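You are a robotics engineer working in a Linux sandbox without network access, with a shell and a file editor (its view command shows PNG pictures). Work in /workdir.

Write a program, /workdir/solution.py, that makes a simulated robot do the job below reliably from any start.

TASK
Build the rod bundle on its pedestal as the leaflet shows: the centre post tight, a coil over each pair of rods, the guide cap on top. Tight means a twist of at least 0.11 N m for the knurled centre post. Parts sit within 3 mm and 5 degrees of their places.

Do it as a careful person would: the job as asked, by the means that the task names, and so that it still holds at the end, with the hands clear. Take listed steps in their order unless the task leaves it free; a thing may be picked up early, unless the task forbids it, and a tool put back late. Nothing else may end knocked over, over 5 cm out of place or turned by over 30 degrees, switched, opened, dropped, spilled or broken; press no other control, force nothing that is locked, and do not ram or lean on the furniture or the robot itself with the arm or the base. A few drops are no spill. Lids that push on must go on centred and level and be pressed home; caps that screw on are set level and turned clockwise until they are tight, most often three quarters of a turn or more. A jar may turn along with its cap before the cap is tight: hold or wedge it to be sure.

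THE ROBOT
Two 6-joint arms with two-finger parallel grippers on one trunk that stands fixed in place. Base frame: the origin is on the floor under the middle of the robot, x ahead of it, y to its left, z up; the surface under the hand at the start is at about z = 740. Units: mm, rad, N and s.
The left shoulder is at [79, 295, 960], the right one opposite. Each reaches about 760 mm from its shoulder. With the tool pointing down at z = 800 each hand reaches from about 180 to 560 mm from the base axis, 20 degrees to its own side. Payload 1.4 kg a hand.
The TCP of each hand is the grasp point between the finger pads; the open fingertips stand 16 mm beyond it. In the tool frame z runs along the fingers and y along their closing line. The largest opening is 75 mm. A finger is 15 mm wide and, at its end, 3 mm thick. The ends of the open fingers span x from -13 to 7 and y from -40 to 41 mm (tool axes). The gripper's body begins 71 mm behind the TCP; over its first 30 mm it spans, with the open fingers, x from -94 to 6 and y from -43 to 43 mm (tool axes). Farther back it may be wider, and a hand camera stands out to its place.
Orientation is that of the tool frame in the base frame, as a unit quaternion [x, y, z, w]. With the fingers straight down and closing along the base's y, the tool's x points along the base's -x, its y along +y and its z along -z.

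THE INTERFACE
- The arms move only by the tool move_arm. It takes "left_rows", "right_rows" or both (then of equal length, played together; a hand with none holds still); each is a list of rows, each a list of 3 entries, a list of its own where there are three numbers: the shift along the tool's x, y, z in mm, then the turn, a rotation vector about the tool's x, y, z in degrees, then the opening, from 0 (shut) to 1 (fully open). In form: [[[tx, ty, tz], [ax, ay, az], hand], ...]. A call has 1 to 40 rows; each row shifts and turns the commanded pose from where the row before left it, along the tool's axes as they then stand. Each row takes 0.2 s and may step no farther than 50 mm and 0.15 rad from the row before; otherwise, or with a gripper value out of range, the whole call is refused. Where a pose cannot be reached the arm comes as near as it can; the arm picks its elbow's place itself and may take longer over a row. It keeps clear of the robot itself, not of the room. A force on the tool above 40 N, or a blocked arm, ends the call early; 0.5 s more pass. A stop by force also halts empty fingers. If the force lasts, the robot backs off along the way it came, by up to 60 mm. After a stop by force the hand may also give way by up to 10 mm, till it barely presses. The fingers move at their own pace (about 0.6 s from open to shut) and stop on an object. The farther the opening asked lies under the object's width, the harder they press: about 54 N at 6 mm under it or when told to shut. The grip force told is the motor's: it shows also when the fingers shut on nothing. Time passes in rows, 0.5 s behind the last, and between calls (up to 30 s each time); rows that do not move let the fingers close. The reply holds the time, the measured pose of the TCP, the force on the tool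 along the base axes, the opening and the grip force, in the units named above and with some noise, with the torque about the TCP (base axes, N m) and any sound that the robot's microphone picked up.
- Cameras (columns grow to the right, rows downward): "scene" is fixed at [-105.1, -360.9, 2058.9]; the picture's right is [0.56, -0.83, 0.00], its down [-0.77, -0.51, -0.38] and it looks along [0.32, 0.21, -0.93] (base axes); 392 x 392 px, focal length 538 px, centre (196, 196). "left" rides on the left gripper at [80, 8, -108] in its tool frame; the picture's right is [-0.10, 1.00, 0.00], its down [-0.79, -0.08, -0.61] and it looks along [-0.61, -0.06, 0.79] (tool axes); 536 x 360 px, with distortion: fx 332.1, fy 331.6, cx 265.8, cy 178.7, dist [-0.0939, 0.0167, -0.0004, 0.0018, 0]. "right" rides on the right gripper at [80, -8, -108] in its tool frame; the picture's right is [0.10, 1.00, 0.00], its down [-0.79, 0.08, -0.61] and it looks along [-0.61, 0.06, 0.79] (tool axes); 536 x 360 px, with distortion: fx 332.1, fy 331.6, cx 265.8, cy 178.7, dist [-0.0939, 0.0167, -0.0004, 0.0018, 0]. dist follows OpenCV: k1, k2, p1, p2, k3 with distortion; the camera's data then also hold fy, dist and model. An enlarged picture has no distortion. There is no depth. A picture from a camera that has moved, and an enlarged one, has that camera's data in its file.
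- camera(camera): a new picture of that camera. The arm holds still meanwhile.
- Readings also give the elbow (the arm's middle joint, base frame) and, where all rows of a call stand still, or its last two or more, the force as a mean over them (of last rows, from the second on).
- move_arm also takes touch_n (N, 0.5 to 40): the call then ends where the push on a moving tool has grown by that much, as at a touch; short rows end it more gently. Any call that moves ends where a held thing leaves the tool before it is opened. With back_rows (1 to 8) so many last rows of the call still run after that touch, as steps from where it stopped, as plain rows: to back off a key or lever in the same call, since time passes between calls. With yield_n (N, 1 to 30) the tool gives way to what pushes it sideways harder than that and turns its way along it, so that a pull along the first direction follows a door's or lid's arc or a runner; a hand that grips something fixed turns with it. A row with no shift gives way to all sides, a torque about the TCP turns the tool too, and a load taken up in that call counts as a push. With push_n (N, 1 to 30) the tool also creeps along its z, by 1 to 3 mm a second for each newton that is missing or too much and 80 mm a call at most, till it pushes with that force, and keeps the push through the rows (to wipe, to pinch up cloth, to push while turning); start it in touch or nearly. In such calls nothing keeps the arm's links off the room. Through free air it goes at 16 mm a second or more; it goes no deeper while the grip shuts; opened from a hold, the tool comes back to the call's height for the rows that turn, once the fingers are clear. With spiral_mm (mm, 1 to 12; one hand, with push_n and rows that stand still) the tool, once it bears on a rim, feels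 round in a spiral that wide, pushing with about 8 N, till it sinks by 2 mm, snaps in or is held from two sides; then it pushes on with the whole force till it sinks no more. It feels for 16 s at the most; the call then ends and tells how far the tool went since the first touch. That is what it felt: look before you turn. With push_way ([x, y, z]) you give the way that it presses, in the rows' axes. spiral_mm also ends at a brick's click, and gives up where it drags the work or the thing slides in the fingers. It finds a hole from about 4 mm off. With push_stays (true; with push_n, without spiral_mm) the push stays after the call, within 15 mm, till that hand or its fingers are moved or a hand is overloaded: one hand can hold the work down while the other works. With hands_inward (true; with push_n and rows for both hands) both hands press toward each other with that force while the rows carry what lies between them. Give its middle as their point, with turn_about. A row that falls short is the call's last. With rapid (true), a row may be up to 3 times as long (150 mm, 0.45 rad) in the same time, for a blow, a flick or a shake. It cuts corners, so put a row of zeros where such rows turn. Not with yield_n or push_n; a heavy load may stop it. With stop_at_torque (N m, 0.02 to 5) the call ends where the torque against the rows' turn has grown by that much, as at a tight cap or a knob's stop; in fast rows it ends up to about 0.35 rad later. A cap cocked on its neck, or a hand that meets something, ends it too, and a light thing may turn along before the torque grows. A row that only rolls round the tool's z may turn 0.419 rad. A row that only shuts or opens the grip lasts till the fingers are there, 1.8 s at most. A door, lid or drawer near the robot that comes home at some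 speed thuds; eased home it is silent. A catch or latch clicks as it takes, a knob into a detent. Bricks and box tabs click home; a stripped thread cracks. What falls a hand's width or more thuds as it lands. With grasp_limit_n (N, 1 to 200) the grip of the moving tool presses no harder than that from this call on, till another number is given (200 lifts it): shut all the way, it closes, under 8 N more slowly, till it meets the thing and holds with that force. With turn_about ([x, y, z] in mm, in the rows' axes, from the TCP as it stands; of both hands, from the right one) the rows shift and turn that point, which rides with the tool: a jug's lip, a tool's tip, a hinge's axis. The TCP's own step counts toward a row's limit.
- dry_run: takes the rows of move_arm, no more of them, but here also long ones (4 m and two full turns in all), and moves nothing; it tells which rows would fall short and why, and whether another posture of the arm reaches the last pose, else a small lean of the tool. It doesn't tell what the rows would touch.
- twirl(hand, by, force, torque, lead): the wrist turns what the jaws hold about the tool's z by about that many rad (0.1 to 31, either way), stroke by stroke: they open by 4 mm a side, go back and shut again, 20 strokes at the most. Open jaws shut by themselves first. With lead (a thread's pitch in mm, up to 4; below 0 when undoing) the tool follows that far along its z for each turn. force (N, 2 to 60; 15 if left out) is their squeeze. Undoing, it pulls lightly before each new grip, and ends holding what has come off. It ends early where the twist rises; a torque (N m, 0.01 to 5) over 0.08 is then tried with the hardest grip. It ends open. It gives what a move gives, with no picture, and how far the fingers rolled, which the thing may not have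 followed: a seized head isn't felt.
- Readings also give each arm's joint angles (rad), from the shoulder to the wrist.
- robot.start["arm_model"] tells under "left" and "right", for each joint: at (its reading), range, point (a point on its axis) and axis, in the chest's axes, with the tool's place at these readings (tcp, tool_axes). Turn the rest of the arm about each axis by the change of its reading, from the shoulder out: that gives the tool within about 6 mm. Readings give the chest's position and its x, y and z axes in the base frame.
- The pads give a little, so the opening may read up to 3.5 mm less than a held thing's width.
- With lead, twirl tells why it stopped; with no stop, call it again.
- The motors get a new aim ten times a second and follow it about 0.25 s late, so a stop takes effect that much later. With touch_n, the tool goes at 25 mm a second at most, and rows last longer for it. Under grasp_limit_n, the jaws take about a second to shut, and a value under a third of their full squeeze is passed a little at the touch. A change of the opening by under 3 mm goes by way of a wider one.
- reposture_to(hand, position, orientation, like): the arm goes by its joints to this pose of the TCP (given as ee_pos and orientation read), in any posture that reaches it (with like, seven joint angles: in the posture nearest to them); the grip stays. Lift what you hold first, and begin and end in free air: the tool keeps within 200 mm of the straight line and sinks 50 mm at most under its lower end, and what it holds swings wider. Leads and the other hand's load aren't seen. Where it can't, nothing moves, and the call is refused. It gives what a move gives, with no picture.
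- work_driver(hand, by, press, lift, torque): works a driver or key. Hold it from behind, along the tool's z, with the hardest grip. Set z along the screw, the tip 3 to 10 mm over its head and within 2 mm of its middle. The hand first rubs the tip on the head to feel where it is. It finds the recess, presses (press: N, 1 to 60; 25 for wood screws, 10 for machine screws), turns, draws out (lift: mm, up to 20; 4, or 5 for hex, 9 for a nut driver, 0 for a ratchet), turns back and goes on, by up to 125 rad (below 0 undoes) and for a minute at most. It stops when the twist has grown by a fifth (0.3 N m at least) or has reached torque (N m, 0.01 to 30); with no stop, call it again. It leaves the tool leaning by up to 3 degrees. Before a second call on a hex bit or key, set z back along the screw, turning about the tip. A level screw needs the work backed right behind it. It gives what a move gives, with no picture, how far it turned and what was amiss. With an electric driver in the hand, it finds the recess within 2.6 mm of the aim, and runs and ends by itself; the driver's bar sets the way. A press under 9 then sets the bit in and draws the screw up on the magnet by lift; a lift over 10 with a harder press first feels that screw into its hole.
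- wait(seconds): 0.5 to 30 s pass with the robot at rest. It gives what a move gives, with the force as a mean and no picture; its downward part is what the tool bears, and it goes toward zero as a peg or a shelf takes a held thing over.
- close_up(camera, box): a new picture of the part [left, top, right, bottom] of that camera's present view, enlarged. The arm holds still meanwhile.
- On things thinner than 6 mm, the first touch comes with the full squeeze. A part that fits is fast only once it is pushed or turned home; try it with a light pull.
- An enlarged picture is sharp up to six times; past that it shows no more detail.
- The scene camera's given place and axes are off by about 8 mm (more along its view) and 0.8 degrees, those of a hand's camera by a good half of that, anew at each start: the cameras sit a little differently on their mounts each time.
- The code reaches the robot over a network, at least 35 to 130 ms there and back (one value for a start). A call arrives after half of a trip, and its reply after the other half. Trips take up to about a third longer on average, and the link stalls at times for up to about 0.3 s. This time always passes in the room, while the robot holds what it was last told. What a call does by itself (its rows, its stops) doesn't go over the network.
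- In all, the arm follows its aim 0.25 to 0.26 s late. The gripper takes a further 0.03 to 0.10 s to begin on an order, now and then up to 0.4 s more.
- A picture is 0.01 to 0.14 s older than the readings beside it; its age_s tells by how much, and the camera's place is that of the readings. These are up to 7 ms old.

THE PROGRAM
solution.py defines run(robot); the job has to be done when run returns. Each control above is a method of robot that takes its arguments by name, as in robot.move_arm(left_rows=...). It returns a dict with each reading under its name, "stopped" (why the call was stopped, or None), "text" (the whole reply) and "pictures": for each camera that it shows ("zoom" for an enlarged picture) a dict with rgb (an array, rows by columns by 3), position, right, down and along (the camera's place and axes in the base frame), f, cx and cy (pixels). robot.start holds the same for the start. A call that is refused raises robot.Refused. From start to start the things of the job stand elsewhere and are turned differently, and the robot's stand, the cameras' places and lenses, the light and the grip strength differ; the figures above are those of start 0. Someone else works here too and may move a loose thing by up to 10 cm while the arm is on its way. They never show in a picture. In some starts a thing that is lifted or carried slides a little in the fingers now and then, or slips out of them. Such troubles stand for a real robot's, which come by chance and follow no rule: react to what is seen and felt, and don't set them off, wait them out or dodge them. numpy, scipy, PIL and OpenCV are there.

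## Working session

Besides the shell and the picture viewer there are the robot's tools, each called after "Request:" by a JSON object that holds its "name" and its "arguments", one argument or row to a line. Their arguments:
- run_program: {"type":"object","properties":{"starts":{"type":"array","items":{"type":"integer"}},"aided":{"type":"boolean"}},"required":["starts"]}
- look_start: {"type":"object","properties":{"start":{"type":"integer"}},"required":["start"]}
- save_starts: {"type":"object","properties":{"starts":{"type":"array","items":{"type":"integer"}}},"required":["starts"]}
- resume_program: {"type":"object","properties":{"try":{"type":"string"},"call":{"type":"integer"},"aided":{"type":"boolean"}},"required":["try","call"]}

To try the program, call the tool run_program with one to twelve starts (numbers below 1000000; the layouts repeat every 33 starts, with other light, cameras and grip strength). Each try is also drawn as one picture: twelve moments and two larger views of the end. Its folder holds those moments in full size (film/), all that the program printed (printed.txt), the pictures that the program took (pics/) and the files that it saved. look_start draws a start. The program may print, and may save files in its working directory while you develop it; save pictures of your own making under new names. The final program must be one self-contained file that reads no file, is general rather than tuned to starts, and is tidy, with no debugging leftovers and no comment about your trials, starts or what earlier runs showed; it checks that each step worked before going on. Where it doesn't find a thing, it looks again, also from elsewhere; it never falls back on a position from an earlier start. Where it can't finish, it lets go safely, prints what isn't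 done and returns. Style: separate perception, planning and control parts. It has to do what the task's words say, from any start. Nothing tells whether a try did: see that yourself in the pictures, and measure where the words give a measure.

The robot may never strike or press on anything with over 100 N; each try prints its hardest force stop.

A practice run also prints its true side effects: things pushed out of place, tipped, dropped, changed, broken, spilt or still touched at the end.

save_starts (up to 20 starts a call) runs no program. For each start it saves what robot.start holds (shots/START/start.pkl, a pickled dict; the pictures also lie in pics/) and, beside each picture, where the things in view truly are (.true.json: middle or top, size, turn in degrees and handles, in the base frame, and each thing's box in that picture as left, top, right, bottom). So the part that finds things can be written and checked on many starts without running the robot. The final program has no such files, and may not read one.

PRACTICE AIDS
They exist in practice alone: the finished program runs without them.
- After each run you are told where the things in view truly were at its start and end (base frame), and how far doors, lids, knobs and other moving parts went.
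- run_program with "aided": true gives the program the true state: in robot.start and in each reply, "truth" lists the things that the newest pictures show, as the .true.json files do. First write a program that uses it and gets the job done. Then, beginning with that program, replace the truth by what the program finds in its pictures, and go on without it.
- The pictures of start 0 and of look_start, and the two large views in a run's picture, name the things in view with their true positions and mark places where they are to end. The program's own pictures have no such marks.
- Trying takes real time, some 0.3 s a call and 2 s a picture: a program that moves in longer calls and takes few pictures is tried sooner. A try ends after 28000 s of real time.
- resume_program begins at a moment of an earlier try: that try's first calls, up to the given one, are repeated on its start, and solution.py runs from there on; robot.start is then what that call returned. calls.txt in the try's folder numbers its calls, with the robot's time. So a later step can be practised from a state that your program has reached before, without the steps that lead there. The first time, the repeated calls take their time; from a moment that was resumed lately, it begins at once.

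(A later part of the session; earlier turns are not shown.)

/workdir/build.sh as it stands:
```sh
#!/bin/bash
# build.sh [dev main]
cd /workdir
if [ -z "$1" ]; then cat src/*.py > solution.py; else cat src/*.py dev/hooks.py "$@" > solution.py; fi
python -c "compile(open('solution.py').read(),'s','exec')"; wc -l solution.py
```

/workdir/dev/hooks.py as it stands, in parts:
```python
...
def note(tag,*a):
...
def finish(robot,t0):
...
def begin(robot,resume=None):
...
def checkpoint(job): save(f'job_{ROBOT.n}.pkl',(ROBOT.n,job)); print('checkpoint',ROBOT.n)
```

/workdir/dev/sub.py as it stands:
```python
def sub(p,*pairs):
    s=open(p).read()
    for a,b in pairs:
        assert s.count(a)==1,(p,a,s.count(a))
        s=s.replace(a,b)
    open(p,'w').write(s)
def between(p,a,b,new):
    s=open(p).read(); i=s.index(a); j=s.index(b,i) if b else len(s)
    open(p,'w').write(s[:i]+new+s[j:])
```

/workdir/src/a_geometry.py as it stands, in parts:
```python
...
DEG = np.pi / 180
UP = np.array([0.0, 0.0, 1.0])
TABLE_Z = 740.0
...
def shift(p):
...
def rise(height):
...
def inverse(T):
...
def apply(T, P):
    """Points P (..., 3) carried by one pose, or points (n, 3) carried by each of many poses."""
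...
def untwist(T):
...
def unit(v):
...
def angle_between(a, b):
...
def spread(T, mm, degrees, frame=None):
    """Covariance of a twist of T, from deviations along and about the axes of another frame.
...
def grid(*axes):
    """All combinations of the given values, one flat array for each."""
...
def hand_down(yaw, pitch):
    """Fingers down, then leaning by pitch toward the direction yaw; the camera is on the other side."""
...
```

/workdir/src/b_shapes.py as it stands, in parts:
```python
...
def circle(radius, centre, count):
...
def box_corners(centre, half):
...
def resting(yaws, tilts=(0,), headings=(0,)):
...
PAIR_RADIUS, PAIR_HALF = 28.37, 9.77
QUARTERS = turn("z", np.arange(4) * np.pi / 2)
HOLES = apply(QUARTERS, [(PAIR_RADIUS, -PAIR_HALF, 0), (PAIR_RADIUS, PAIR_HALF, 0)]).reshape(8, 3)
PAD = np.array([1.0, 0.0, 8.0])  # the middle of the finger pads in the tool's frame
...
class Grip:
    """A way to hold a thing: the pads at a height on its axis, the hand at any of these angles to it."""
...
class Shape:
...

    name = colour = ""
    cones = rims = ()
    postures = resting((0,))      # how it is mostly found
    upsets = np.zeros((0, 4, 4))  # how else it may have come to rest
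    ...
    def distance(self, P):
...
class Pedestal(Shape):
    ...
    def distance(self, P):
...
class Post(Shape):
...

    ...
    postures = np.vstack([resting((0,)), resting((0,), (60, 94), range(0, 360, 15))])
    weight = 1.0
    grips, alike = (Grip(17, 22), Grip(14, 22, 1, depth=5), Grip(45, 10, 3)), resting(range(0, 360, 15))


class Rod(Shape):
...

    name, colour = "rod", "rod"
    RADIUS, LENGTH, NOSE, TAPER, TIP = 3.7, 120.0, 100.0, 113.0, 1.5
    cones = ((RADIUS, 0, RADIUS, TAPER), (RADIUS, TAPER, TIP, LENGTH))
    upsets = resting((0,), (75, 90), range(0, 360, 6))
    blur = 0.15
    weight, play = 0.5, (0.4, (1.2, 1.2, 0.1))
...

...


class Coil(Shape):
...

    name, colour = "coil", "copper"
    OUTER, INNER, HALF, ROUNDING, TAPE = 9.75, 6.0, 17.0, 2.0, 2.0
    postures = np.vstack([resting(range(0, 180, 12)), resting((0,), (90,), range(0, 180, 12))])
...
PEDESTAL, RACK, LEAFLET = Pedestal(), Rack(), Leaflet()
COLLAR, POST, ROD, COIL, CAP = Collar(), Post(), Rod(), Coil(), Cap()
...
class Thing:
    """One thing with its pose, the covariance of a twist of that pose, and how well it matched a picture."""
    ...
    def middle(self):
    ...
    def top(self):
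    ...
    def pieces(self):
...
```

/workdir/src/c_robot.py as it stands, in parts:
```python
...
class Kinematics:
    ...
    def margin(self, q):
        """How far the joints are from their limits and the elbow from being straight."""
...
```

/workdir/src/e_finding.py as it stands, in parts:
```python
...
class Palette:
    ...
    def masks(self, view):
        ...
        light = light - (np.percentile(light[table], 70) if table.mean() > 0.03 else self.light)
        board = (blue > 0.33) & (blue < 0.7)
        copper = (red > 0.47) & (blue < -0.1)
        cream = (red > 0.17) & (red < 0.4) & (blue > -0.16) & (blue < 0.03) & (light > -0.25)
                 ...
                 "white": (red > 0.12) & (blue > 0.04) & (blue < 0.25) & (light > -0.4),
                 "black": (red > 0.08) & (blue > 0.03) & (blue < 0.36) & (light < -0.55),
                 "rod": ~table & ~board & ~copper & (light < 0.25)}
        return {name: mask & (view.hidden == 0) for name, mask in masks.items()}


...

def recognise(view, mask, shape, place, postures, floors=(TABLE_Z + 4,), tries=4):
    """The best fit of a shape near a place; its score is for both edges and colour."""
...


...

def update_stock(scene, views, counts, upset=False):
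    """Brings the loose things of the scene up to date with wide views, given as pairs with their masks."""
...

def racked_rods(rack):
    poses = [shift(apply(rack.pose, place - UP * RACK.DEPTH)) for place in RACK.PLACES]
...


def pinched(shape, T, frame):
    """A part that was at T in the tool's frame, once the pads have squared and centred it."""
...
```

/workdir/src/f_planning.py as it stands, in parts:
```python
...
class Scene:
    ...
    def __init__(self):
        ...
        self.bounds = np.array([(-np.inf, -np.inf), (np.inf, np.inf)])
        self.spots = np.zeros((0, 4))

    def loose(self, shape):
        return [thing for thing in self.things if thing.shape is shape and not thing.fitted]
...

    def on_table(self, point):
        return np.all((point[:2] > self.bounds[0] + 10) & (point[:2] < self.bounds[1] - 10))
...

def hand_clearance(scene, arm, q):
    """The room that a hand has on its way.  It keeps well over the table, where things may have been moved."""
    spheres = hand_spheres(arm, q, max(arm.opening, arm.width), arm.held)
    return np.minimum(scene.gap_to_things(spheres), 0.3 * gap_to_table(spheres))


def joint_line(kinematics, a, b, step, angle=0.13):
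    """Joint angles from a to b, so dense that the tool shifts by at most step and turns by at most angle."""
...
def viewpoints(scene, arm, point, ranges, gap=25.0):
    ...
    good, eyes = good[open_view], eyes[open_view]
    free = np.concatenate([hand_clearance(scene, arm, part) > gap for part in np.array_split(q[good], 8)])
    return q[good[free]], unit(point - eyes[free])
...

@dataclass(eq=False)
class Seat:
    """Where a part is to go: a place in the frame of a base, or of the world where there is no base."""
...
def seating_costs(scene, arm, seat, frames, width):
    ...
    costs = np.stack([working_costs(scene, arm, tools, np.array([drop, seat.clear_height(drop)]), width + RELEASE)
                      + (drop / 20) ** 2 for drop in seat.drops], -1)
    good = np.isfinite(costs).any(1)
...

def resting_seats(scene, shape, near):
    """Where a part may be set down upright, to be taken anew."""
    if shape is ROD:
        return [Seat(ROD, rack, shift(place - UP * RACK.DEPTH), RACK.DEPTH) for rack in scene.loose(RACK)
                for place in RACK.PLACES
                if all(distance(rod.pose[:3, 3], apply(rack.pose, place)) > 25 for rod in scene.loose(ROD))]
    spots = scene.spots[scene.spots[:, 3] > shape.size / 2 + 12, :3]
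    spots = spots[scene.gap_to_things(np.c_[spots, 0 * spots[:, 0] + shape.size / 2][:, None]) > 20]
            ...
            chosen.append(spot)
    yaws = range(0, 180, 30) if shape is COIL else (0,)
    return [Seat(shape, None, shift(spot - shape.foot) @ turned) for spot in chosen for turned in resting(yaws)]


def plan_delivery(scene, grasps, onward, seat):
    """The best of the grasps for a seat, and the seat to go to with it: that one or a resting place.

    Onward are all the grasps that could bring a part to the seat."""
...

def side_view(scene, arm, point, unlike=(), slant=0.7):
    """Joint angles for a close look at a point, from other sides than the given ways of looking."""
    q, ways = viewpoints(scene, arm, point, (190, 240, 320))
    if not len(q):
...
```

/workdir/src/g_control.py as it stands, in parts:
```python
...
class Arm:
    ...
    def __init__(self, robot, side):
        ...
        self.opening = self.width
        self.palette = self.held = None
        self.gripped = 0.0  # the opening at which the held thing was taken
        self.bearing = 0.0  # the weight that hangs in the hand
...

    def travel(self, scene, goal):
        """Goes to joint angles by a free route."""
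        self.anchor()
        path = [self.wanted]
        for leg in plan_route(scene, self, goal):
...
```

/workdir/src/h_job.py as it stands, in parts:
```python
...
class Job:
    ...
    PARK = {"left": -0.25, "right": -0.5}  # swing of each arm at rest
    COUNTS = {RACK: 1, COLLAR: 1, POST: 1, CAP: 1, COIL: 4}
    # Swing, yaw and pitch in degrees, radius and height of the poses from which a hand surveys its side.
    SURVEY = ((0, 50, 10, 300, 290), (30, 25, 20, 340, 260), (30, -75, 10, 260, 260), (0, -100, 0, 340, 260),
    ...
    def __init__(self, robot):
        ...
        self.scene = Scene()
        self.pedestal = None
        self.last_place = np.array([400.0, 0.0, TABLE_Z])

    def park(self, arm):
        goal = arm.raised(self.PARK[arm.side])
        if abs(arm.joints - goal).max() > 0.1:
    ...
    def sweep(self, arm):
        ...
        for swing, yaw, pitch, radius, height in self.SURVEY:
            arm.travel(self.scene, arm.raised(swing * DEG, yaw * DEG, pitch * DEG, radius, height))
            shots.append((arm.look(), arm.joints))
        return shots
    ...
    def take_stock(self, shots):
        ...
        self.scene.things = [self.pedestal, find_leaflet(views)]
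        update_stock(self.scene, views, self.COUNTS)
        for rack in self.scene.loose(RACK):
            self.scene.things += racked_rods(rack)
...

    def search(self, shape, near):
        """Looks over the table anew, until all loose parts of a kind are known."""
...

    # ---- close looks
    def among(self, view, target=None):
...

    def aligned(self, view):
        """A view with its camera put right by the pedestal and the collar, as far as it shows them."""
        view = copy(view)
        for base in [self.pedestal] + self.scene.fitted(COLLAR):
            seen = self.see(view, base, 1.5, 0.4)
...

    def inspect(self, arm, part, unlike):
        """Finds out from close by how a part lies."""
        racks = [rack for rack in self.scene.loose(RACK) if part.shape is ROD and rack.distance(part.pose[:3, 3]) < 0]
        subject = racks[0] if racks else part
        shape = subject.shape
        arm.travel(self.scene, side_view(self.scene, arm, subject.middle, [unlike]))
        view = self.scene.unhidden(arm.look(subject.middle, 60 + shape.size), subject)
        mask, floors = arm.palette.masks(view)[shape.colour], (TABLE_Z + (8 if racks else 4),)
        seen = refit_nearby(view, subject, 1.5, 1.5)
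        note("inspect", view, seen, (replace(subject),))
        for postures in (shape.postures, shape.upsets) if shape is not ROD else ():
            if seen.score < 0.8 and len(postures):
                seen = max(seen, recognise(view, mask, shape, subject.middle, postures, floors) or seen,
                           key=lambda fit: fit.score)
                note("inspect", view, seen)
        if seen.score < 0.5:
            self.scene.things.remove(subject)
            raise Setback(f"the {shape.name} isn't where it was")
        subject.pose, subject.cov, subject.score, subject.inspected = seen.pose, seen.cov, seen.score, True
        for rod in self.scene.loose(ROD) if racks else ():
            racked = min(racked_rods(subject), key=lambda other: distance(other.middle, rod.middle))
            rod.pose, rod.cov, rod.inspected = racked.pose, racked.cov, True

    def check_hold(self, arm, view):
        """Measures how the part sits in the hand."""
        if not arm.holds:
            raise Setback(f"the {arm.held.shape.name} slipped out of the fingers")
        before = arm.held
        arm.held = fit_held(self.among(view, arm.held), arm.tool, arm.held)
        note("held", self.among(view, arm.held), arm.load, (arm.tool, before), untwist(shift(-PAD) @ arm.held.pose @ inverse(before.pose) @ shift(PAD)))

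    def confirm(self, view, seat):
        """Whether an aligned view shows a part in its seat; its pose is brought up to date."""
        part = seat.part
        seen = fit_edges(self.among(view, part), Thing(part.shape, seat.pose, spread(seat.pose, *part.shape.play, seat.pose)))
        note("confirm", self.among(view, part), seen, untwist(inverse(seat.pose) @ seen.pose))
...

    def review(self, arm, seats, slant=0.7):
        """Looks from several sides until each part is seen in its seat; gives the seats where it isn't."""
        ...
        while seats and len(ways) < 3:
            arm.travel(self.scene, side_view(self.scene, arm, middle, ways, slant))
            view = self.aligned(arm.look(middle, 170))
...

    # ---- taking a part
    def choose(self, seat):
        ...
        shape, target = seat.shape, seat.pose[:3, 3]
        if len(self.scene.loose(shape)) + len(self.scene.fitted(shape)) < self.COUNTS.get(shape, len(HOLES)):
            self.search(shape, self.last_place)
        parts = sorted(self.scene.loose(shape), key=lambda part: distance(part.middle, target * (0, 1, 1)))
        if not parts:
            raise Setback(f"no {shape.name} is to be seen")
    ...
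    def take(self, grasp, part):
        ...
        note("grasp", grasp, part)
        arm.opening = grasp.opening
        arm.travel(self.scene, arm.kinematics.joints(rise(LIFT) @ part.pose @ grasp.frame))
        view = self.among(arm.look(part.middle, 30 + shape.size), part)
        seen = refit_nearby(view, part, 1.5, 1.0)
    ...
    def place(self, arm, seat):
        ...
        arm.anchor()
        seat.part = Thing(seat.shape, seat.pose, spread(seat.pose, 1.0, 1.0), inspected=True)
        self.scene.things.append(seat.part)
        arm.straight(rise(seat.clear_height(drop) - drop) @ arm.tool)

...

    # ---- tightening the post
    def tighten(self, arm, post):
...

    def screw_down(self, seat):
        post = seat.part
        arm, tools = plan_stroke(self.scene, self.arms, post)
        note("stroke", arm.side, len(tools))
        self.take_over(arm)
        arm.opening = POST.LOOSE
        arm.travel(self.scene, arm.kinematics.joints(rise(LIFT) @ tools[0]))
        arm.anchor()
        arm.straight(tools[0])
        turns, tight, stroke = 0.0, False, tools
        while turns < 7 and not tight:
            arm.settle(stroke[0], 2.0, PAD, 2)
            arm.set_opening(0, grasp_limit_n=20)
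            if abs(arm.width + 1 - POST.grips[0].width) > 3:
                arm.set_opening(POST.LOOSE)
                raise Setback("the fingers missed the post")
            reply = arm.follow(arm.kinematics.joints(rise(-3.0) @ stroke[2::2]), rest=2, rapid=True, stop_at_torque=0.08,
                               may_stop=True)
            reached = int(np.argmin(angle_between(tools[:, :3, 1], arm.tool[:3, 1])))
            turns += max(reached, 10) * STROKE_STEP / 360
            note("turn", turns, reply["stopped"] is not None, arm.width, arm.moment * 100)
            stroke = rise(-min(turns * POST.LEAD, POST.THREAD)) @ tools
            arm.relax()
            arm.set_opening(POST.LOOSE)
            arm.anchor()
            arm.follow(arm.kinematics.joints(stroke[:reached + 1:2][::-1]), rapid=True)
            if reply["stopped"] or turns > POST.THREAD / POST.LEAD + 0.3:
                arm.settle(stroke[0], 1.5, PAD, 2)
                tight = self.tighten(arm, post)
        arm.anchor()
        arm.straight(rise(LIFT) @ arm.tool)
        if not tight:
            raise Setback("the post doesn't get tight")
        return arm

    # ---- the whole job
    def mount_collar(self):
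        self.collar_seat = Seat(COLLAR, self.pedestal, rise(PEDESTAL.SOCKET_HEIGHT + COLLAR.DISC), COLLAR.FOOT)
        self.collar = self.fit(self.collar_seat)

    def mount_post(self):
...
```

View /workdir/v/a.png

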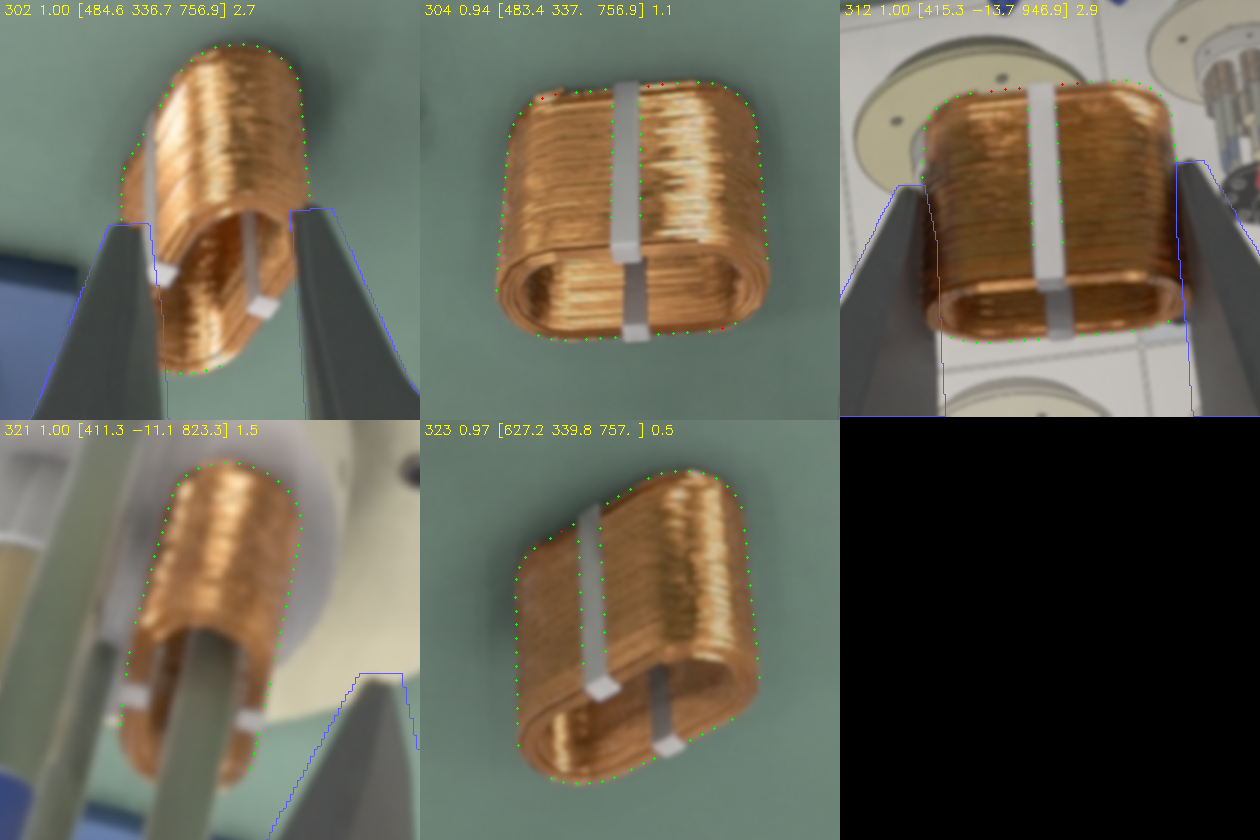

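```bash
cd /workdir && python - <<'E'
exec(open('dev/sub.py').read())
sub('src/b_shapes.py',('9.75, 6.0, 17.0, 2.0, 2.0','9.75, 6.0, 17.0, 1.8, 2.0'),
('''    weight = 1.0
    grips, alike = (Grip(17''','''    weight, play = 1.0, ((0.4, 0.4, 1.5), 0.5)
    grips, alike = (Grip(17'''))

# ---------------- finding
between('src/e_finding.py','def update_stock','def racked_rods','''def update_stock(scene, views, shape, upset=False):
    """Brings the loose things of one kind up to date with wide views, given as pairs with their masks."""
    alike = (PEDESTAL, COLLAR) if shape in (RACK, COLLAR) or not upset else ()
    backdrop = [box_corners(*scene.SHELF)] + [piece for thing in scene.things for piece in thing.pieces()
                                              if thing.fitted and thing.shape in (LEAFLET, shape, *alike)]
    views = [(view.without(backdrop, 4), masks) for view, masks in views]
    places, near = [], 12 + shape.size / 4
    for view, masks in views:
        mask = masks[shape.colour] & (view.hidden == 0)
        places += [(view, mask, place) for place in blob_places(view, mask, shape) if scene.on_table(place)]
    for thing in scene.loose(shape):
        in_view = any(distance(view.eye, thing.middle) < 450 and view.shows(apply(thing.pose, shape.corners)).all()
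                      for view, _ in views)
        if in_view and not thing.inspected and all(distance(place[:2], thing.middle[:2]) > near for *_, place in places):
            scene.things.remove(thing)
    places.sort(key=lambda entry: -entry[0].shows(circle(shape.size / 2, entry[2], 12)).mean()
                + distance(entry[0].eye, entry[2]) / 1000)
    tried = []
    for view, mask, place in places:
        known = [thing for thing in scene.loose(shape) if distance(place[:2], thing.middle[:2]) < near]
        if any(thing.score > 0.7 for thing in known) or sum(distance(place, old) < near for old in tried) > 1:
            continue
        tried.append(place)
        postures, floors = (shape.all_postures, scene.floors(shape, place)) if upset else (shape.postures, scene.floors())
        fit = recognise(view, mask, shape, place, postures, floors, 3)
        if fit and fit.score > 0.35 + 0.12 * scene.letdowns(fit):
            rivals = [fit] + [thing for thing in scene.loose(shape) if distance(fit.middle, thing.middle) < near]
            scene.things = [thing for thing in scene.things if thing not in rivals]
            scene.things.append(max(rivals, key=lambda thing: thing.score))
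    for thing in sorted(scene.loose(shape), key=lambda thing: thing.score):
        if scene.missing(shape) < 0:
            scene.things.remove(thing)


''')
sub('src/e_finding.py',
('def recognise(view, mask, shape, place, postures, floors=(TABLE_Z + 4,), tries=4):','def recognise(view, mask, shape, place, postures, floors, tries=4):'),
('''def pinched(shape''','''def bar_likeness(view):
    """For each pixel, from 0 to 1, how clearly it lies on a dark bar about as wide as a rod."""
    size = int(5 * ROD.RADIUS * view.scale(view.at_height(view.centre, TABLE_Z))) | 1
    dark = cv2.morphologyEx(np.log(view.image[..., 2] + 2), cv2.MORPH_BLACKHAT,
                            cv2.getStructuringElement(cv2.MORPH_ELLIPSE, (size, size)))
    return np.clip(dark / 0.2, 0, 1) * (view.hidden == 0)


def trace_rod(scene, views, view, pixel):
    """The rod whose nose one of the views shows at a pixel, along whichever way all of them show a bar."""
    postures = resting((0,), (30, 45, 60, 70, 80, 90, 100, 110), range(0, 360, 2))
    ray, poses = view.rays(pixel), []
    for floor in scene.floors(ROD, view.at_height(pixel, TABLE_Z)) + [TABLE_Z]:
        height = floor + ROD.RADIUS + np.maximum(*np.outer((ROD.BLUE, ROD.BLUE - ROD.LENGTH), postures[:, 2, 2]))
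        poses.append(shift(view.eye + np.outer((height - view.eye[2]) / ray[2], ray)) @ postures @ rise(-ROD.BLUE))
    poses = np.vstack(poses)
    body, beyond = (apply(poses, np.outer(heights, UP)) for heights in (np.arange(3, 96, 6), (-9, -15, -21)))
    votes = 0
    for other, masks in views:
        bars = bar_likeness(other)
        votes += (other.lookup(bars, other.project(body)).sum(1) - other.lookup(bars, other.project(beyond)).sum(1)
                  + 6 * other.lookup(masks["blue"], other.project(apply(poses, [UP * ROD.BLUE])[:, 0])))
    fits = [fit_edges(view, Thing(ROD, T, spread(T, 3, (5, 5, 0.1), T @ rise(ROD.BLUE))))
            for T in poses[np.argsort(-votes)[:6]]]
    return max(fits, key=merit)


def update_rods(scene, views):
    """Brings the loose rods up to date: those whose noses are seen over the rack, and any that have strayed."""
    backdrop = [box_corners(*scene.SHELF)] + scene.fitted(LEAFLET)[0].pieces()
    views = [(view.without(backdrop, 4), dict(masks, blue=cv2.dilate(np.uint8(masks["blue"]), np.ones((7, 7), np.uint8))))
             for view, masks in views]
    for rod in [rod for rack in scene.loose(RACK) for rod in racked_rods(rack)]:
        nose = apply(rod.pose, UP * ROD.BLUE)
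        votes = [view.lookup(masks["blue"], view.project(nose)) for view, masks in views if view.shows(nose)]
        if votes:
            scene.things = [thing for thing in scene.things
                            if thing.shape is not ROD or distance(thing.middle, rod.middle) > 15]
            scene.things += [rod] if np.mean(votes) > 0.6 else []
    for view, masks in views:
        noses = [apply(thing.pose, circle(7, UP * ROD.NOSE, 8).tolist() + circle(7, UP * ROD.LENGTH, 8).tolist())
                 for thing in scene.things if thing.shape is ROD]
        _, _, stats, centres = cv2.connectedComponentsWithStats(masks["blue"] * (view.without(noses, 5).hidden == 0))
        for area, centre in zip(stats[1:, cv2.CC_STAT_AREA], centres[1:]):
            place = view.at_height(centre, TABLE_Z)
            if scene.missing(ROD) > 0 and scene.on_table(place) and 100 < area / view.scale(place) ** 2 < 900:
                fit = trace_rod(scene, views, view, centre)
                if fit.score > 0.5 + 0.1 * scene.letdowns(fit) and fit.found > 25:
                    scene.things.append(fit)


def pinched(shape'''))
sub('src/b_shapes.py',('''    RADIUS, LENGTH, NOSE, TAPER, TIP = 3.7, 120.0, 100.0, 113.0, 1.5
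''','''    RADIUS, LENGTH, NOSE, TAPER, TIP = 3.7, 120.0, 100.0, 113.0, 1.5
    BLUE = 109.0  # the middle of the nose
'''),('''    upsets = resting((0,), (75, 90), range(0, 360, 6))
''',''),
('''    name = colour = ""
''','''    name = colour = ""
    count = 1
'''),
('name, colour = "rod", "rod"','name, colour, count = "rod", "blue", 8'),
('name, colour = "coil", "copper"','name, colour, count = "coil", "copper", 4'))
sub('src/e_finding.py',('''        board = (blue > 0.33) & (blue < 0.7)
''',''),('''(light < -0.55),
                 "rod": ~table & ~board & ~copper & (light < 0.25)}''','''(light < -0.55)}'''))

# ---------------- planning
sub('src/f_planning.py',
('''        self.spots = np.zeros((0, 4))
''','''        self.spots = np.zeros((0, 4))
        self.gone = []  # things that weren't there at a closer look
'''),
('''    def on_table(self, point):''','''    def missing(self, shape):
        return shape.count - sum(thing.shape is shape for thing in self.things)

    def forget(self, thing):
        self.things.remove(thing)
        self.gone.append(thing)

    def letdowns(self, thing):
        """How often a closer look has found no such thing at this place."""
        return sum(old.shape is thing.shape and distance(old.middle, thing.middle) < 20 for old in self.gone)

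    def floors(self, shape=None, point=None):
        """Heights of what a thing may lie on: the table or a board, and the tops of what stands near a point."""
        floors = [TABLE_Z + 4]
        for thing in self.things if shape else ():
            if distance(point[:2], thing.pose[:2, 3]) < thing.shape.size / 2 and thing.shape is not shape:
                if thing.shape in (PEDESTAL, RACK, COLLAR):
                    floors.append(thing.pose[2, 3])
                elif thing.shape is ROD and shape is CAP:
                    floors.append(thing.top[2])
        return sorted({2.0 * round(floor / 2) for floor in floors})

    def on_table(self, point):'''),
('''def hand_clearance(scene, arm, q):
    """The room that a hand has on its way.  It keeps well over the table, where things may have been moved."""
    spheres = hand_spheres(arm, q, max(arm.opening, arm.width), arm.held)
    return np.minimum(scene.gap_to_things(spheres), 0.3 * gap_to_table(spheres))
''','''def hand_clearance(scene, arm, q, opening=0.0):
    """The room that a hand has on its way.  It keeps well over the table, where things may have been moved."""
    spheres = hand_spheres(arm, q, max(opening, arm.opening, arm.width), arm.held)
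    return np.minimum(scene.gap_to_things(spheres), 0.3 * gap_to_table(spheres))


def height_to_open(scene, arm, opening):
    """How far a hand has to rise before its fingers may open so wide."""
    heights = np.arange(0, 91, 10.0)
    q = arm.kinematics.joints(rise(heights) @ arm.tool)
    gaps = np.min([scene.gap_to_things(hand_spheres(arm, q, wide)) for wide in np.linspace(arm.width, opening, 5)], axis=0)
    return heights[np.argmax(np.where(arm.kinematics.margin(q) > 0.03, np.minimum(gaps, 5), -np.inf))]
'''),
('hand_clearance(scene, arm, part) > gap','hand_clearance(scene, arm, part, Gripper.FULL) > gap'),
('(drop / 20) ** 2','(drop / 30) ** 2'),
('''def side_view(scene, arm, point, unlike=(), slant=0.7):
    """Joint angles for a close look at a point, from other sides than the given ways of looking."""
    q, ways = viewpoints(scene, arm, point, (190, 240, 320))''','''def side_view(scene, arm, point, unlike=(), slant=0.7, ranges=(190, 240, 320)):
    """Joint angles for a look at a point, from other sides than the given ways of looking."""
    q, ways = viewpoints(scene, arm, point, ranges)'''),
('''def resting_seats(scene, shape, near):
    """Where a part may be set down upright, to be taken anew."""
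    if shape is ROD:
        return [Seat(ROD, rack, shift(place - UP * RACK.DEPTH), RACK.DEPTH) for rack in scene.loose(RACK)
                for place in RACK.PLACES
                if all(distance(rod.pose[:3, 3], apply(rack.pose, place)) > 25 for rod in scene.loose(ROD))]
    spots =''','''def free_spots(scene, shape, near):
    """Bare places on the table with room for a part, the nearest to a point first."""
    spots ='''),
('''    yaws = range(0, 180, 30) if shape is COIL else (0,)
    return [Seat(shape, None, shift(spot - shape.foot) @ turned) for spot in chosen for turned in resting(yaws)]
''','''    return chosen


def resting_seats(scene, shape, near):
    """Where a part may be set down upright, to be taken anew."""
    if shape is ROD:
        return [Seat(ROD, rack, shift(place - UP * RACK.DEPTH), RACK.DEPTH) for rack in scene.loose(RACK)
                for place in RACK.PLACES
                if all(distance(rod.pose[:3, 3], apply(rack.pose, place)) > 25 for rod in scene.loose(ROD))]
    return [Seat(shape, None, shift(spot - shape.foot) @ turned) for spot in free_spots(scene, shape, near)
            for turned in resting(range(0, 180, 30) if shape is COIL else (0,))]


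def plan_laying_down(scene, arm):
    """A pose of the tool at which the held part, however it sits in the fingers, just touches a bare spot."""
    yaw, pitch = grid(range(-150, 181, 30), range(-40, 81, 10))
    hands, spots = hand_down(yaw * DEG, pitch * DEG), free_spots(scene, arm.held.shape, arm.tool[:3, 3])[:6]
    parts = apply(hands, np.vstack(arm.held.pieces()))
    tools = np.array([shift(spot - np.c_[parts.mean(1)[:, :2], parts[..., 2].min(1)]) @ hands for spot in spots])
    if not spots:
        raise Setback("there is no bare spot on the table")
    costs = working_costs(scene, arm, tools.reshape(-1, 4, 4), np.array([0, LIFT]), arm.width + RELEASE)
    costs += np.tile(parts.mean(1)[:, 2] - parts[..., 2].min(1), len(spots))
    if not np.isfinite(costs.min()):
        raise Setback(f"the {arm.held.shape.name} can't be laid down")
    return tools.reshape(-1, 4, 4)[np.argmin(costs)]
'''),
('''    """The best of the grasps for a seat, and the seat to go to with it: that one or a resting place.
''','''    """The best of the grasps for a seat, and the seat to go to with it: that one or a resting place.
'''))

# ---------------- control
sub('src/g_control.py',
('''    def travel(self, scene, goal):
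        """Goes to joint angles by a free route."""
        self.anchor()
''','''    def travel(self, scene, goal, opening=None):
        """Goes to joint angles by a free route.  The fingers may take another opening once they have room."""
        self.anchor()
        if opening is not None:
            height = height_to_open(scene, self, opening) if opening > self.width + 1 else 0
            if height:
                self.straight(rise(height) @ self.tool)
                self.anchor()
            self.opening = opening
'''),
('''        self.palette = self.held = None
''','''        self.palette = self.held = None
'''))

# ---------------- job
sub('src/h_job.py',
('''    COUNTS = {RACK: 1, COLLAR: 1, POST: 1, CAP: 1, COIL: 4}
''','''    TRIES = 7
'''),
('''        self.pedestal = None
        self.last_place = np.array([400.0, 0.0, TABLE_Z])
''','''        self.pedestal = None
        self.seats = {}  # the seats of each kind of part
        self.last_place = np.array([400.0, 0.0, TABLE_Z])
        self.ways = []  # the ways of looking that were tried for the present step
'''),
('''            arm.travel(self.scene, arm.raised(swing * DEG, yaw * DEG, pitch * DEG, radius, height))
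            shots.append''','''            arm.travel(self.scene, arm.raised(swing * DEG, yaw * DEG, pitch * DEG, radius, height), Gripper.FULL)
            shots.append'''),
('''        update_stock(self.scene, views, self.COUNTS)
''','''        for shape in (RACK, COLLAR, POST, CAP, COIL):
            update_stock(self.scene, views, shape)
'''))
between('src/h_job.py','    def search(self','    # ---- close looks','''    def lookouts(self):
        """Arms and joint angles to search from: around the place of the last work, then all over the table."""
        arms = sorted(self.arms, key=lambda arm: distance(arm.kinematics.base, self.last_place))
        spot = np.r_[self.last_place[:2], TABLE_Z]
        for _ in range(3):
            yield arms[0], side_view(self.scene, arms[0], spot, self.ways, 0.3, (300, 380))
            self.ways.append(spot - (arms[0].tool @ arms[0].mount)[:3, 3])
        for arm in arms:
            for swing, yaw, pitch, radius, height in self.SURVEY:
                yield arm, arm.raised(swing * DEG, yaw * DEG, pitch * DEG, radius, height)

    def search(self, shape):
        """Looks over the table until all parts of a kind are known."""
        views = []
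        for arm, joints in self.lookouts():
            self.take_over(arm)
            arm.travel(self.scene, joints, Gripper.FULL)
            view = arm.look()
            note("search", view)
            views = [(view, arm.palette.masks(view))] + views[:2]
            if shape is not ROD:
                update_stock(self.scene, views[:1], shape, upset=True)
            elif len(views) > 1:
                if self.scene.missing(RACK):
                    update_stock(self.scene, views[:1], RACK)
                update_rods(self.scene, views)
            if self.scene.missing(shape) <= 0:
                return

''')
between('src/h_job.py','    def inspect(self','    def confirm(self','''    def inspect(self, arm, part, unlike):
        """Finds out from close by how a part lies.  For a rod in the rack, the rack tells that."""
        racks = [rack for rack in self.scene.loose(RACK) if part.shape is ROD and rack.distance(part.pose[:3, 3]) < -2]
        subject = racks[0] if racks else part
        shape, rods = subject.shape, [rod for rod in self.scene.loose(ROD) if subject.distance(rod.pose[:3, 3]) < -2]
        arm.travel(self.scene, side_view(self.scene, arm, subject.middle, [unlike] + self.ways), Gripper.FULL)
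        view = self.scene.unhidden(arm.look(subject.middle, 60 + shape.size), subject)
        self.ways.append(subject.middle - view.eye)
        mask = arm.palette.masks(view)[shape.colour]
        floors = (TABLE_Z + 8,) if racks else self.scene.floors(shape, subject.middle)
        seen = refit_nearby(view, subject, 1.5, 1.5)
        note("inspect", view, seen, (replace(subject),))
        for postures in (shape.postures, shape.upsets) if shape is not ROD else ():
            if seen.score < 0.85 and len(postures):
                seen = max(seen, recognise(view, mask, shape, subject.middle, postures, floors) or seen,
                           key=lambda fit: fit.score)
                note("inspect", view, seen)
        if seen.score < 0.5:
            for thing in [subject] + (rods if racks else []):
                self.scene.forget(thing)
            raise Setback(f"the {shape.name} isn't where it was")
        subject.pose, subject.cov, subject.score, subject.inspected = seen.pose, seen.cov, seen.score, True
        for rod in rods if racks else ():
            racked = min(racked_rods(subject), key=lambda other: distance(other.middle, rod.middle))
            rod.pose, rod.cov, rod.inspected = racked.pose, racked.cov, True

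    def check_hold(self, arm, view):
        """Measures how the part sits in the hand."""
        if not arm.holds:
            raise Setback(f"the {arm.held.shape.name} slipped out of the fingers")
        before = arm.held
        arm.held = fit_held(self.among(view, arm.held), arm.palette.masks(view), arm.tool, arm.held)
        note("held", self.among(view, arm.held), arm.load, (arm.tool, before), untwist(shift(-PAD) @ arm.held.pose @ inverse(before.pose) @ shift(PAD)))

''')
sub('src/h_job.py',
('''            arm.travel(self.scene, side_view(self.scene, arm, middle, ways, slant))''','''            arm.travel(self.scene, side_view(self.scene, arm, middle, ways, slant), Gripper.FULL)'''),
('''        if len(self.scene.loose(shape)) + len(self.scene.fitted(shape)) < self.COUNTS.get(shape, len(HOLES)):
            self.search(shape, self.last_place)
        parts = sorted(self.scene.loose(shape), key=lambda part: distance(part.middle, target * (0, 1, 1)))
''','''        if self.scene.missing(shape) > 0:
            self.search(shape)
        parts = sorted(self.scene.loose(shape), key=lambda part: distance(part.middle, target * (0, 1, 1)))
'''),
('''        arm.opening = grasp.opening
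        arm.travel(self.scene, arm.kinematics.joints(rise(LIFT) @ part.pose @ grasp.frame))
''','''        arm.travel(self.scene, arm.kinematics.joints(rise(LIFT) @ part.pose @ grasp.frame), grasp.opening)
'''),
('''        if seen.score < 0.5:
            self.scene.things.remove(part)
            raise Setback(f"the {shape.name} isn't where it was")
        part.pose''','''        if seen.score < 0.5:
            self.scene.forget(part)
            raise Setback(f"the {shape.name} isn't where it was")
        part.pose'''),
('''        arm.opening = POST.LOOSE
        arm.travel(self.scene, arm.kinematics.joints(rise(LIFT) @ tools[0]))
''','''        arm.travel(self.scene, arm.kinematics.joints(rise(LIFT) @ tools[0]), POST.LOOSE)
'''))
E
sed -n '/def deliver/,$p' src/h_job.py | head -5
```

```text
    def deliver(self, seat):
        """Brings a part to a seat, if need be by way of a resting place."""
        for _ in range(4):
            if not any(arm.held for arm in self.arms):
                self.take(*self.choose(seat))
```

```bash
cd /workdir && python - <<'E'
exec(open('dev/sub.py').read())
between('src/f_planning.py','def height_to_open','def joint_line','''def height_to_clear(scene, arm, opening):
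    """How far a hand has to rise to be free of things, also while its fingers go to another opening."""
    heights = np.arange(0, 131, 10.0)
    q = arm.kinematics.joints(rise(heights) @ arm.tool)
    gaps = np.min([scene.gap_to_things(hand_spheres(arm, q, wide, arm.held))
                   for wide in np.linspace(arm.width, opening, 5)], axis=0)
    in_reach = np.cumprod((arm.kinematics.margin(q) > 0.03) | (heights == 0))
    return heights[np.argmax(np.where(in_reach, np.minimum(gaps, 3), -np.inf))]


''')
sub('src/g_control.py',('''        if opening is not None:
            height = height_to_open(scene, self, opening) if opening > self.width + 1 else 0
            if height:
                self.straight(rise(height) @ self.tool)
                self.anchor()
            self.opening = opening
''','''        height = height_to_clear(scene, self, opening or self.width)
        if height:
            self.straight(rise(height) @ self.tool)
            self.anchor()
        self.opening = opening or self.opening
'''))
sub('src/f_planning.py',('''    if not spots:
        raise Setback("there is no bare spot on the table")
''',''),('''    parts = apply(hands, np.vstack(arm.held.pieces()))
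''','''    if not spots:
        raise Setback("there is no bare spot on the table")
    parts = apply(hands, np.vstack(arm.held.pieces()))
'''))
sub('src/h_job.py',('''        seat.part = Thing(seat.shape, seat.pose, spread(seat.pose, 1.0, 1.0), inspected=True)
        self.scene.things.append(seat.part)
''','''        self.presume(seat)
'''))
between('src/h_job.py','    def deliver(self','    # ---- tightening','''    def presume(self, seat):
        """Counts a part as being in a seat."""
        seat.part = Thing(seat.shape, seat.pose, spread(seat.pose, 1.0, 1.0), inspected=True,
                          fitted=seat in self.seats[seat.shape])
        self.scene.things.append(seat.part)

    def lay_down(self, arm):
        """Puts the held part on the table in whatever way it sits in the fingers."""
        goal = plan_laying_down(self.scene, arm)
        arm.travel(self.scene, arm.kinematics.joints(rise(LIFT) @ goal))
        arm.anchor()
        arm.straight(goal, 6.0)
        self.last_place, arm.held, arm.bearing = arm.load.middle, None, 0.0
        arm.set_opening(arm.width + 1 + RELEASE)
        arm.straight(rise(LIFT) @ goal)

    def deliver(self, seat):
        """Brings a part to a seat, if need be by way of a resting place; gives the arm that put it there."""
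        for _ in range(4):
            if not any(arm.held for arm in self.arms):
                self.take(*self.choose(seat))
            arm = next(arm for arm in self.arms if arm.held)
            hold = [Grasp(0.0, arm, inverse(arm.held.pose), arm.width, arm.width)]
            onward = that_seat(self.scene, all_grasps(self.arms, seat.shape), seat)
            way, goal = plan_delivery(self.scene, hold, onward, seat)
            if way.arm is None:
                self.lay_down(arm)
                continue
            self.place(arm, goal)
            if goal is seat:
                return arm
        raise Setback(f"the {seat.shape.name} can't be brought to its place")

    def verify(self, seat, arm=None):
        """Makes sure that a part sits in its seat, first from where the arm that has worked on it stands."""
        if arm and self.confirm(self.aligned(arm.look(seat.part.middle, 190)), seat):
            return
        if self.review([seat], arm):
            self.scene.things.remove(seat.part)
            self.last_place, seat.part = seat.part.middle, None
            raise Setback(f"the {seat.shape.name} isn't in its place")

    def fit(self, seat):
        self.verify(seat, None if seat.part else self.deliver(seat))

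''')
between('src/h_job.py','    def review(self','    # ---- taking a part','''    def review(self, seats, arm=None):
        """Looks from several sides until each part is seen in its seat; gives the seats where it isn't."""
        middle, ways = np.mean([seat.part.middle for seat in seats], axis=0), []
        first = arm or min(self.arms, key=lambda arm: distance(arm.kinematics.base, middle))
        for arm in [first] * 3 + [other for other in self.arms if other is not first] * 2:
            if not seats:
                break
            self.take_over(arm)
            aside = (np.mean([seat.part.middle for seat in seats], axis=0) - self.pedestal.middle) * (1, 1, 0)
            from_behind = [unit(aside) - UP] if np.linalg.norm(aside) > 15 else []
            arm.travel(self.scene, side_view(self.scene, arm, middle, ways + from_behind, 0.8), Gripper.FULL)
            view = self.aligned(arm.look(middle, 170))
            ways.append(middle - view.eye)
            seats = [seat for seat in seats if not self.confirm(view, seat)]
        return seats

''')
between('src/h_job.py','    def screw_down(self',None,'''    def screw_down(self, seat):
        """Turns the post, stroke by stroke, until it is tight; gives the arm that did it."""
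        post = seat.part
        arm, tools = plan_stroke(self.scene, self.arms, post)
        note("stroke", arm.side, len(tools))
        self.take_over(arm)
        arm.travel(self.scene, arm.kinematics.joints(rise(LIFT) @ tools[0]), POST.LOOSE)
        arm.anchor()
        arm.straight(tools[0])
        start, turns, tight, stroke = seat.place[2, 3], 0.0, False, tools
        while turns < 7 and not tight:
            arm.settle(stroke[0], 2.0, PAD, 2)
            arm.set_opening(0, grasp_limit_n=20)
            if abs(arm.width + 1 - POST.grips[0].width) > 3:
                arm.set_opening(POST.LOOSE)
                raise Setback("the fingers missed the post")
            reply = arm.follow(arm.kinematics.joints(rise(-3.0) @ stroke[2::2]), rest=2, rapid=True, stop_at_torque=0.08,
                               may_stop=True)
            reached = int(np.argmin(angle_between(tools[:, :3, 1], arm.tool[:3, 1])))
            turns += max(reached, 10) * STROKE_STEP / 360
            note("turn", turns, reply["stopped"] is not None, arm.width, arm.moment * 100)
            seat.place = rise(max(start - turns * POST.LEAD, COLLAR.HUB))
            post.pose, stroke = seat.pose, rise(seat.place[2, 3] - start) @ tools
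            arm.relax()
            arm.set_opening(POST.LOOSE)
            arm.anchor()
            arm.follow(arm.kinematics.joints(stroke[:reached + 1:2][::-1]), rapid=True)
            if reply["stopped"] or start - turns * POST.LEAD < COLLAR.HUB - 0.4:
                arm.settle(stroke[0], 1.5, PAD, 2)
                tight = self.tighten(arm, post)
        arm.anchor()
        arm.straight(rise(LIFT) @ arm.tool)
        if not tight:
            raise Setback("the post doesn't get tight")
        seat.place = rise(COLLAR.HUB)
        post.pose = seat.pose
        return arm

    def screw_on(self, seat):
        if seat.part is None:
            seat.place = rise(COLLAR.HUB + POST.THREAD)
        self.fit(seat)
        arm = self.screw_down(seat)
        self.confirm(self.aligned(arm.look(seat.base.middle, 190), [self.pedestal]), self.seats[COLLAR][0])
        self.verify(seat, arm)

    # ---- setbacks
    def recover(self, seat):
        """Finds out whether the hands still hold what they took.  What slipped over its seat may be in it."""
        for arm in self.arms:
            arm.anchor()
            if arm.held is not None:
                arm.follow([], rest=2)
                if not arm.holds:
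                    self.last_place, arm.held, arm.bearing = arm.load.middle, None, 0.0
                    if seat and distance(self.last_place[:2], seat.pose[:2, 3]) < 20:
                        self.presume(seat)

    def persist(self, step, *seats):
        """Does a step, for a seat if one is given, and tries it anew after a setback."""
        self.ways, reason = [], None
        for _ in range(self.TRIES):
            try:
                if reason:
                    self.recover(*seats or [None])
                return step(*seats)
            except (Setback, np.linalg.LinAlgError) as setback:
                reason = str(setback)
                print(f"Setback: {reason}")
        raise Unfinished(reason)

    def leave(self):
        """Sets down what a hand still holds, and takes both hands away."""
        for arm in self.arms:
            if arm.holds:
                self.lay_down(arm)
        for arm in sorted(self.arms, key=lambda arm: abs(arm.tool[1, 3])):
            self.park(arm)

    # ---- the leaflet's steps
    def mount(self, shape):
        self.seats[shape] = plan_seats(self.scene, self.arms, shape)
        for seat in self.seats[shape]:
            self.persist(self.screw_on if shape is POST else self.fit, seat)

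    def look_over(self):
        """Checks the finished bundle."""
        amiss = self.review([seat for seats in self.seats.values() for seat in seats])
        if amiss:
            raise Unfinished("not seen in its place: " + ", ".join(seat.shape.name for seat in amiss))


def run(robot):
    job = Job(robot)
    steps = [("finding the parts", job.persist, job.prepare)]
    steps += [(f"fitting the {shape.name}" + "s" * (shape.count > 1), job.mount, shape)
              for shape in (COLLAR, POST, ROD, COIL, CAP)]
    steps += [("the last check", job.persist, job.look_over)]
    try:
        while steps:
            _, step, argument = steps[0]
            step(argument)
            steps.pop(0)
        print("The rod bundle is built.")
    except Exception as failure:
        print(f"Stopped: {failure}.  Not done: {', '.join(name for name, *_ in steps)}.")
    try:
        job.persist(job.leave)
    except Unfinished as failure:
        print(f"The hands could not be taken away: {failure}.")
''')
sub('src/h_job.py',('''    def aligned(self, view):
        """A view with its camera put right by the pedestal and the collar, as far as it shows them."""
        view = copy(view)
        for base in [self.pedestal] + self.scene.fitted(COLLAR):''','''    def aligned(self, view, bases=None):
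        """A view with its camera put right by the pedestal and the collar, as far as it shows them."""
        view = copy(view)
        for base in bases or [self.pedestal] + self.scene.fitted(COLLAR):'''))
sub('src/f_planning.py',('''@dataclass
class Grasp:''','''def plan_seats(scene, arms, shape):
    """The seats for the parts of one kind, in the order in which they are best filled."""
    if shape is COLLAR:
        return [Seat(COLLAR, scene.fitted(PEDESTAL)[0], rise(PEDESTAL.SOCKET_HEIGHT + COLLAR.DISC), COLLAR.FOOT)]
    collar, rods = scene.fitted(COLLAR)[0], scene.fitted(ROD)
    tips, top = ROD.LENGTH - COLLAR.DEPTH, COLLAR.HUB + POST.LENGTH
    if shape is POST:
        return [Seat(POST, collar, rise(COLLAR.HUB + POST.THREAD), COLLAR.STUD - COLLAR.HUB - POST.THREAD)]
    if shape is CAP:
        return [Seat(CAP, collar, rise(top + CAP.DISC), tips - top, rods=rods)]
    if shape is ROD:
        stock = np.mean([rod.middle for rod in scene.loose(ROD) or [collar]], axis=0)
        shoulder = min((arm.kinematics.base for arm in arms), key=lambda base: distance(base, stock))
        seats = [Seat(ROD, collar, shift(hole - UP * COLLAR.DEPTH), COLLAR.DEPTH, (0, 8)) for hole in HOLES]
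        return sorted(seats, key=lambda seat: -distance(seat.pose[:3, 3], shoulder))
    seats = [Seat(COIL, collar, Q @ shift((PAIR_RADIUS, 0, COIL.HALF)), tips, range(0, 81, 8)) for Q in QUARTERS]
    for seat in seats:
        seat.rods = sorted(rods, key=lambda rod: distance(rod.middle, seat.pose[:3, 3]))[:2]
    return sorted(seats, key=lambda seat: seat.pose[:3, 3] @ (-1, 0.3, 0))


@dataclass
class Grasp:'''))
E
cat > dev/r3.py <<'E'
def upgrade(job):
    job.scene.gone=[]; job.ways=[]
    job.seats={COLLAR:[job.collar_seat],ROD:job.rods,COIL:job.coils}
    for s in job.coils:
        if s.part: s.part.fitted=True
def run(robot):
    t0=time.time(); robot,job=begin(robot,'/workdir/runs/022_start29/job_321.pkl'); upgrade(job)
    try:
        for seat in job.coils[1:]: job.persist(job.fit,seat); checkpoint(job)
        job.mount(CAP); checkpoint(job)
        job.persist(job.look_over)
        job.persist(job.leave)
    except Exception: traceback.print_exc(file=sys.stdout)
    finish(robot,t0)
E
./build.sh dev/r3.py
```

```text
2319 solution.py
```

Request:
{"name": "resume_program", "arguments": {
  "try": "022_start29",
  "call": 321,
  "aided": true
}}

```text
start 29: the program ran to its end; ended at 664 s after 64 calls; force stops 0; side effects: none; picture: runs/023_start29/film.png
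truly, at the start (base frame, mm): rod collar middle [266.0, -331.0, 776.0], turned -169.0 degrees; blue-tipped rod middle [386.0, 262.0, 810.0], turned -90.0 degrees; blue-tipped rod middle [386.0, 224.0, 810.0], turned -90.0 degrees; blue-tipped rod middle [386.0, 186.0, 810.0], turned -90.0 degrees; blue-tipped rod middle [386.0, 148.0, 810.0], turned -90.0 degrees; blue-tipped rod middle [430.0, 262.0, 810.0], turned -90.0 degrees; blue-tipped rod middle [430.0, 224.0, 810.0], turned -90.0 degrees; blue-tipped rod middle [430.0, 186.0, 810.0], turned -90.0 degrees; blue-tipped rod middle [430.0, 148.0, 810.0], turned -90.0 degrees; tied copper coil middle [623.0, 342.0, 757.0], turned -95.0 degrees; tied copper coil middle [479.0, 337.0, 757.0], turned 169.0 degrees; tied copper coil middle [481.0, 201.0, 762.0], turned 56.0 degrees; tied copper coil middle [213.0, 80.0, 757.0], turned -163.0 degrees; guide cap middle [412.0, -384.0, 762.0], turned 111.0 degrees; knurled centre post middle [229.0, -114.0, 772.0], turned -81.0 degrees; setting pedestal middle [380.0, -10.0, 761.0], turned -90.0 degrees
truly, at the end (base frame, mm): rod collar middle [380.0, -10.0, 805.0], turned 89.0 degrees; blue-tipped rod middle [352.0, -19.0, 846.0], turned -136.0 degrees; blue-tipped rod middle [390.0, 18.0, 846.0], turned -57.0 degrees; blue-tipped rod middle [389.0, -39.0, 846.0], turned -124.0 degrees; blue-tipped rod middle [408.0, -20.0, 846.0], turned 105.0 degrees; blue-tipped rod middle [352.0, 0.0, 846.0], turned 176.0 degrees; blue-tipped rod middle [371.0, 18.0, 846.0], turned -3.0 degrees; blue-tipped rod middle [370.0, -38.0, 846.0], turned -2.0 degrees; blue-tipped rod middle [409.0, -1.0, 846.0], turned -92.0 degrees; tied copper coil middle [378.0, -37.0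, 823.0], turned -91.0 degrees; tied copper coil middle [408.0, -10.0, 823.0], turned -175.0 degrees; tied copper coil middle [458.0, 53.0, 758.0], turned 55.0 degrees; tied copper coil middle [379.0, 19.0, 823.0], turned 85.0 degrees; guide cap middle [412.0, -384.0, 762.0], turned 111.0 degrees; knurled centre post middle [380.0, -10.0, 858.0], turned -127.0 degrees; setting pedestal middle [380.0, -10.0, 761.0], turned -90.0 degrees
d: coil [381.8  18.9 947.6] tilt 0.8 sc 1.00/25 [ 0.5  0.   0.2 -0.1  0.3 -0.4]
[362 624s] see: collar [384.2 -11.1 805.5] tilt 0.2 sc 0.00/0 [0. 0. 0. 0. 0. 0.]
[362 624s] tip: rod [394.4  16.9 845.9] tilt 0.5 sc 0.56/15 [-0.5 -1.  -0.1]
[362 624s] tip: rod [374.1  17.2 846.1] tilt 0.7 sc 0.54/26 [-1.3 -0.9 -0. ]
[363 627s] peck: [ -5.2  -4.5 -16.1] [-2.5 -4.9 -2.2]
[364 628s] sink: [ 1.1 -0.1 65.7] 64.00 [-0.7 -0.3  2.2]
[368 632s] see: pedestal [384.1 -10.9 756. ] tilt 0.0 sc 0.00/0 [0. 0. 0. 0. 0. 0.]
[368 632s] see: collar [384.2 -11.1 805.5] tilt 0.2 sc 0.00/0 [0. 0. 0. 0. 0. 0.]
[368 632s] confirm: coil [384.8  17.2 823.1] tilt 0.2 sc 0.00/0 [0. 0. 0. 0. 0. 0.]
[370 637s] see: pedestal [384.7 -12.2 756.2] tilt 0.1 sc 1.00/50 [ 0.6 -1.3  0.2  0.1  0.1 -0.1]
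[370 637s] see: collar [384.4 -11.3 804.8] tilt 0.3 sc 1.00/114 [ 0.2 -0.2 -0.7 -0.3 -0.5 -0.2]
[370 637s] confirm: coil [383.   18.2 822.9] tilt 0.3 sc 0.98/41 [ 1.   1.8 -0.2 -0.1 -0.2 -4. ]
checkpoint 370
[373 646s] inspect: coil [491.3 217.6 755.3] tilt 84.7 sc 0.02/1
[373 646s] inspect: coil [484.6 199.9 759.7] tilt 8.3 sc 0.82/37
[373 646s] inspect: coil [484.6 199.9 759.7] tilt 8.3 sc 0.82/37
[373 646s] grasp: left cost 9.8 w 20/44 pitch 30 h 7 coil [484.6 199.9 759.7] tilt 8.3 sc 0.82/104
[375 648s] above: coil [483.3 200.4 760. ] tilt 9.8 sc 0.74/23 [-0.2  1.4  0.2  2.3  0.4  0.1]
[379 653s] closed: 1.76 19.20 [-1.3 -0.7  0.8  0.  -0.2  0.1]
[381 656s] place: coil [355.9 -10.6 823.1] 56 7.79
   [382] move_arm {} STOP: stopped in row 12 (left hand): the held thing left the tool; the commanded pose is now the measured one | left joints allow a turn about the tool's z of: [1.396, -2.793] / heard: thud / stopped in row 12 (left hand): the held thing left the tool; the commanded pose is now the measured one
Setback: stopped in row 12 (left hand): the held thing left the tool; the commanded pose is now the measured one
[385 664s] search: 
Setback: no coil can be taken
Setback: no coil can be taken
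Setback: no coil can be taken
Setback: no coil can be taken
Setback: no coil can be taken
Setback: no coil can be taken
Traceback (most recent call last):
  File "solution.py", line 2314, in run
    for seat in job.coils[1:]: job.persist(job.fit,seat); checkpoint(job)
                               ~~~~~~~~~~~^^^^^^^^^^^^^^
  File "solution.py", line 2199, in persist
    raise Unfinished(reason)
<run_path>.Unfinished: no coil can be taken
real 210 sim 663.9 calls 385 {'move_arm': 168, 'close_up': 18}
```

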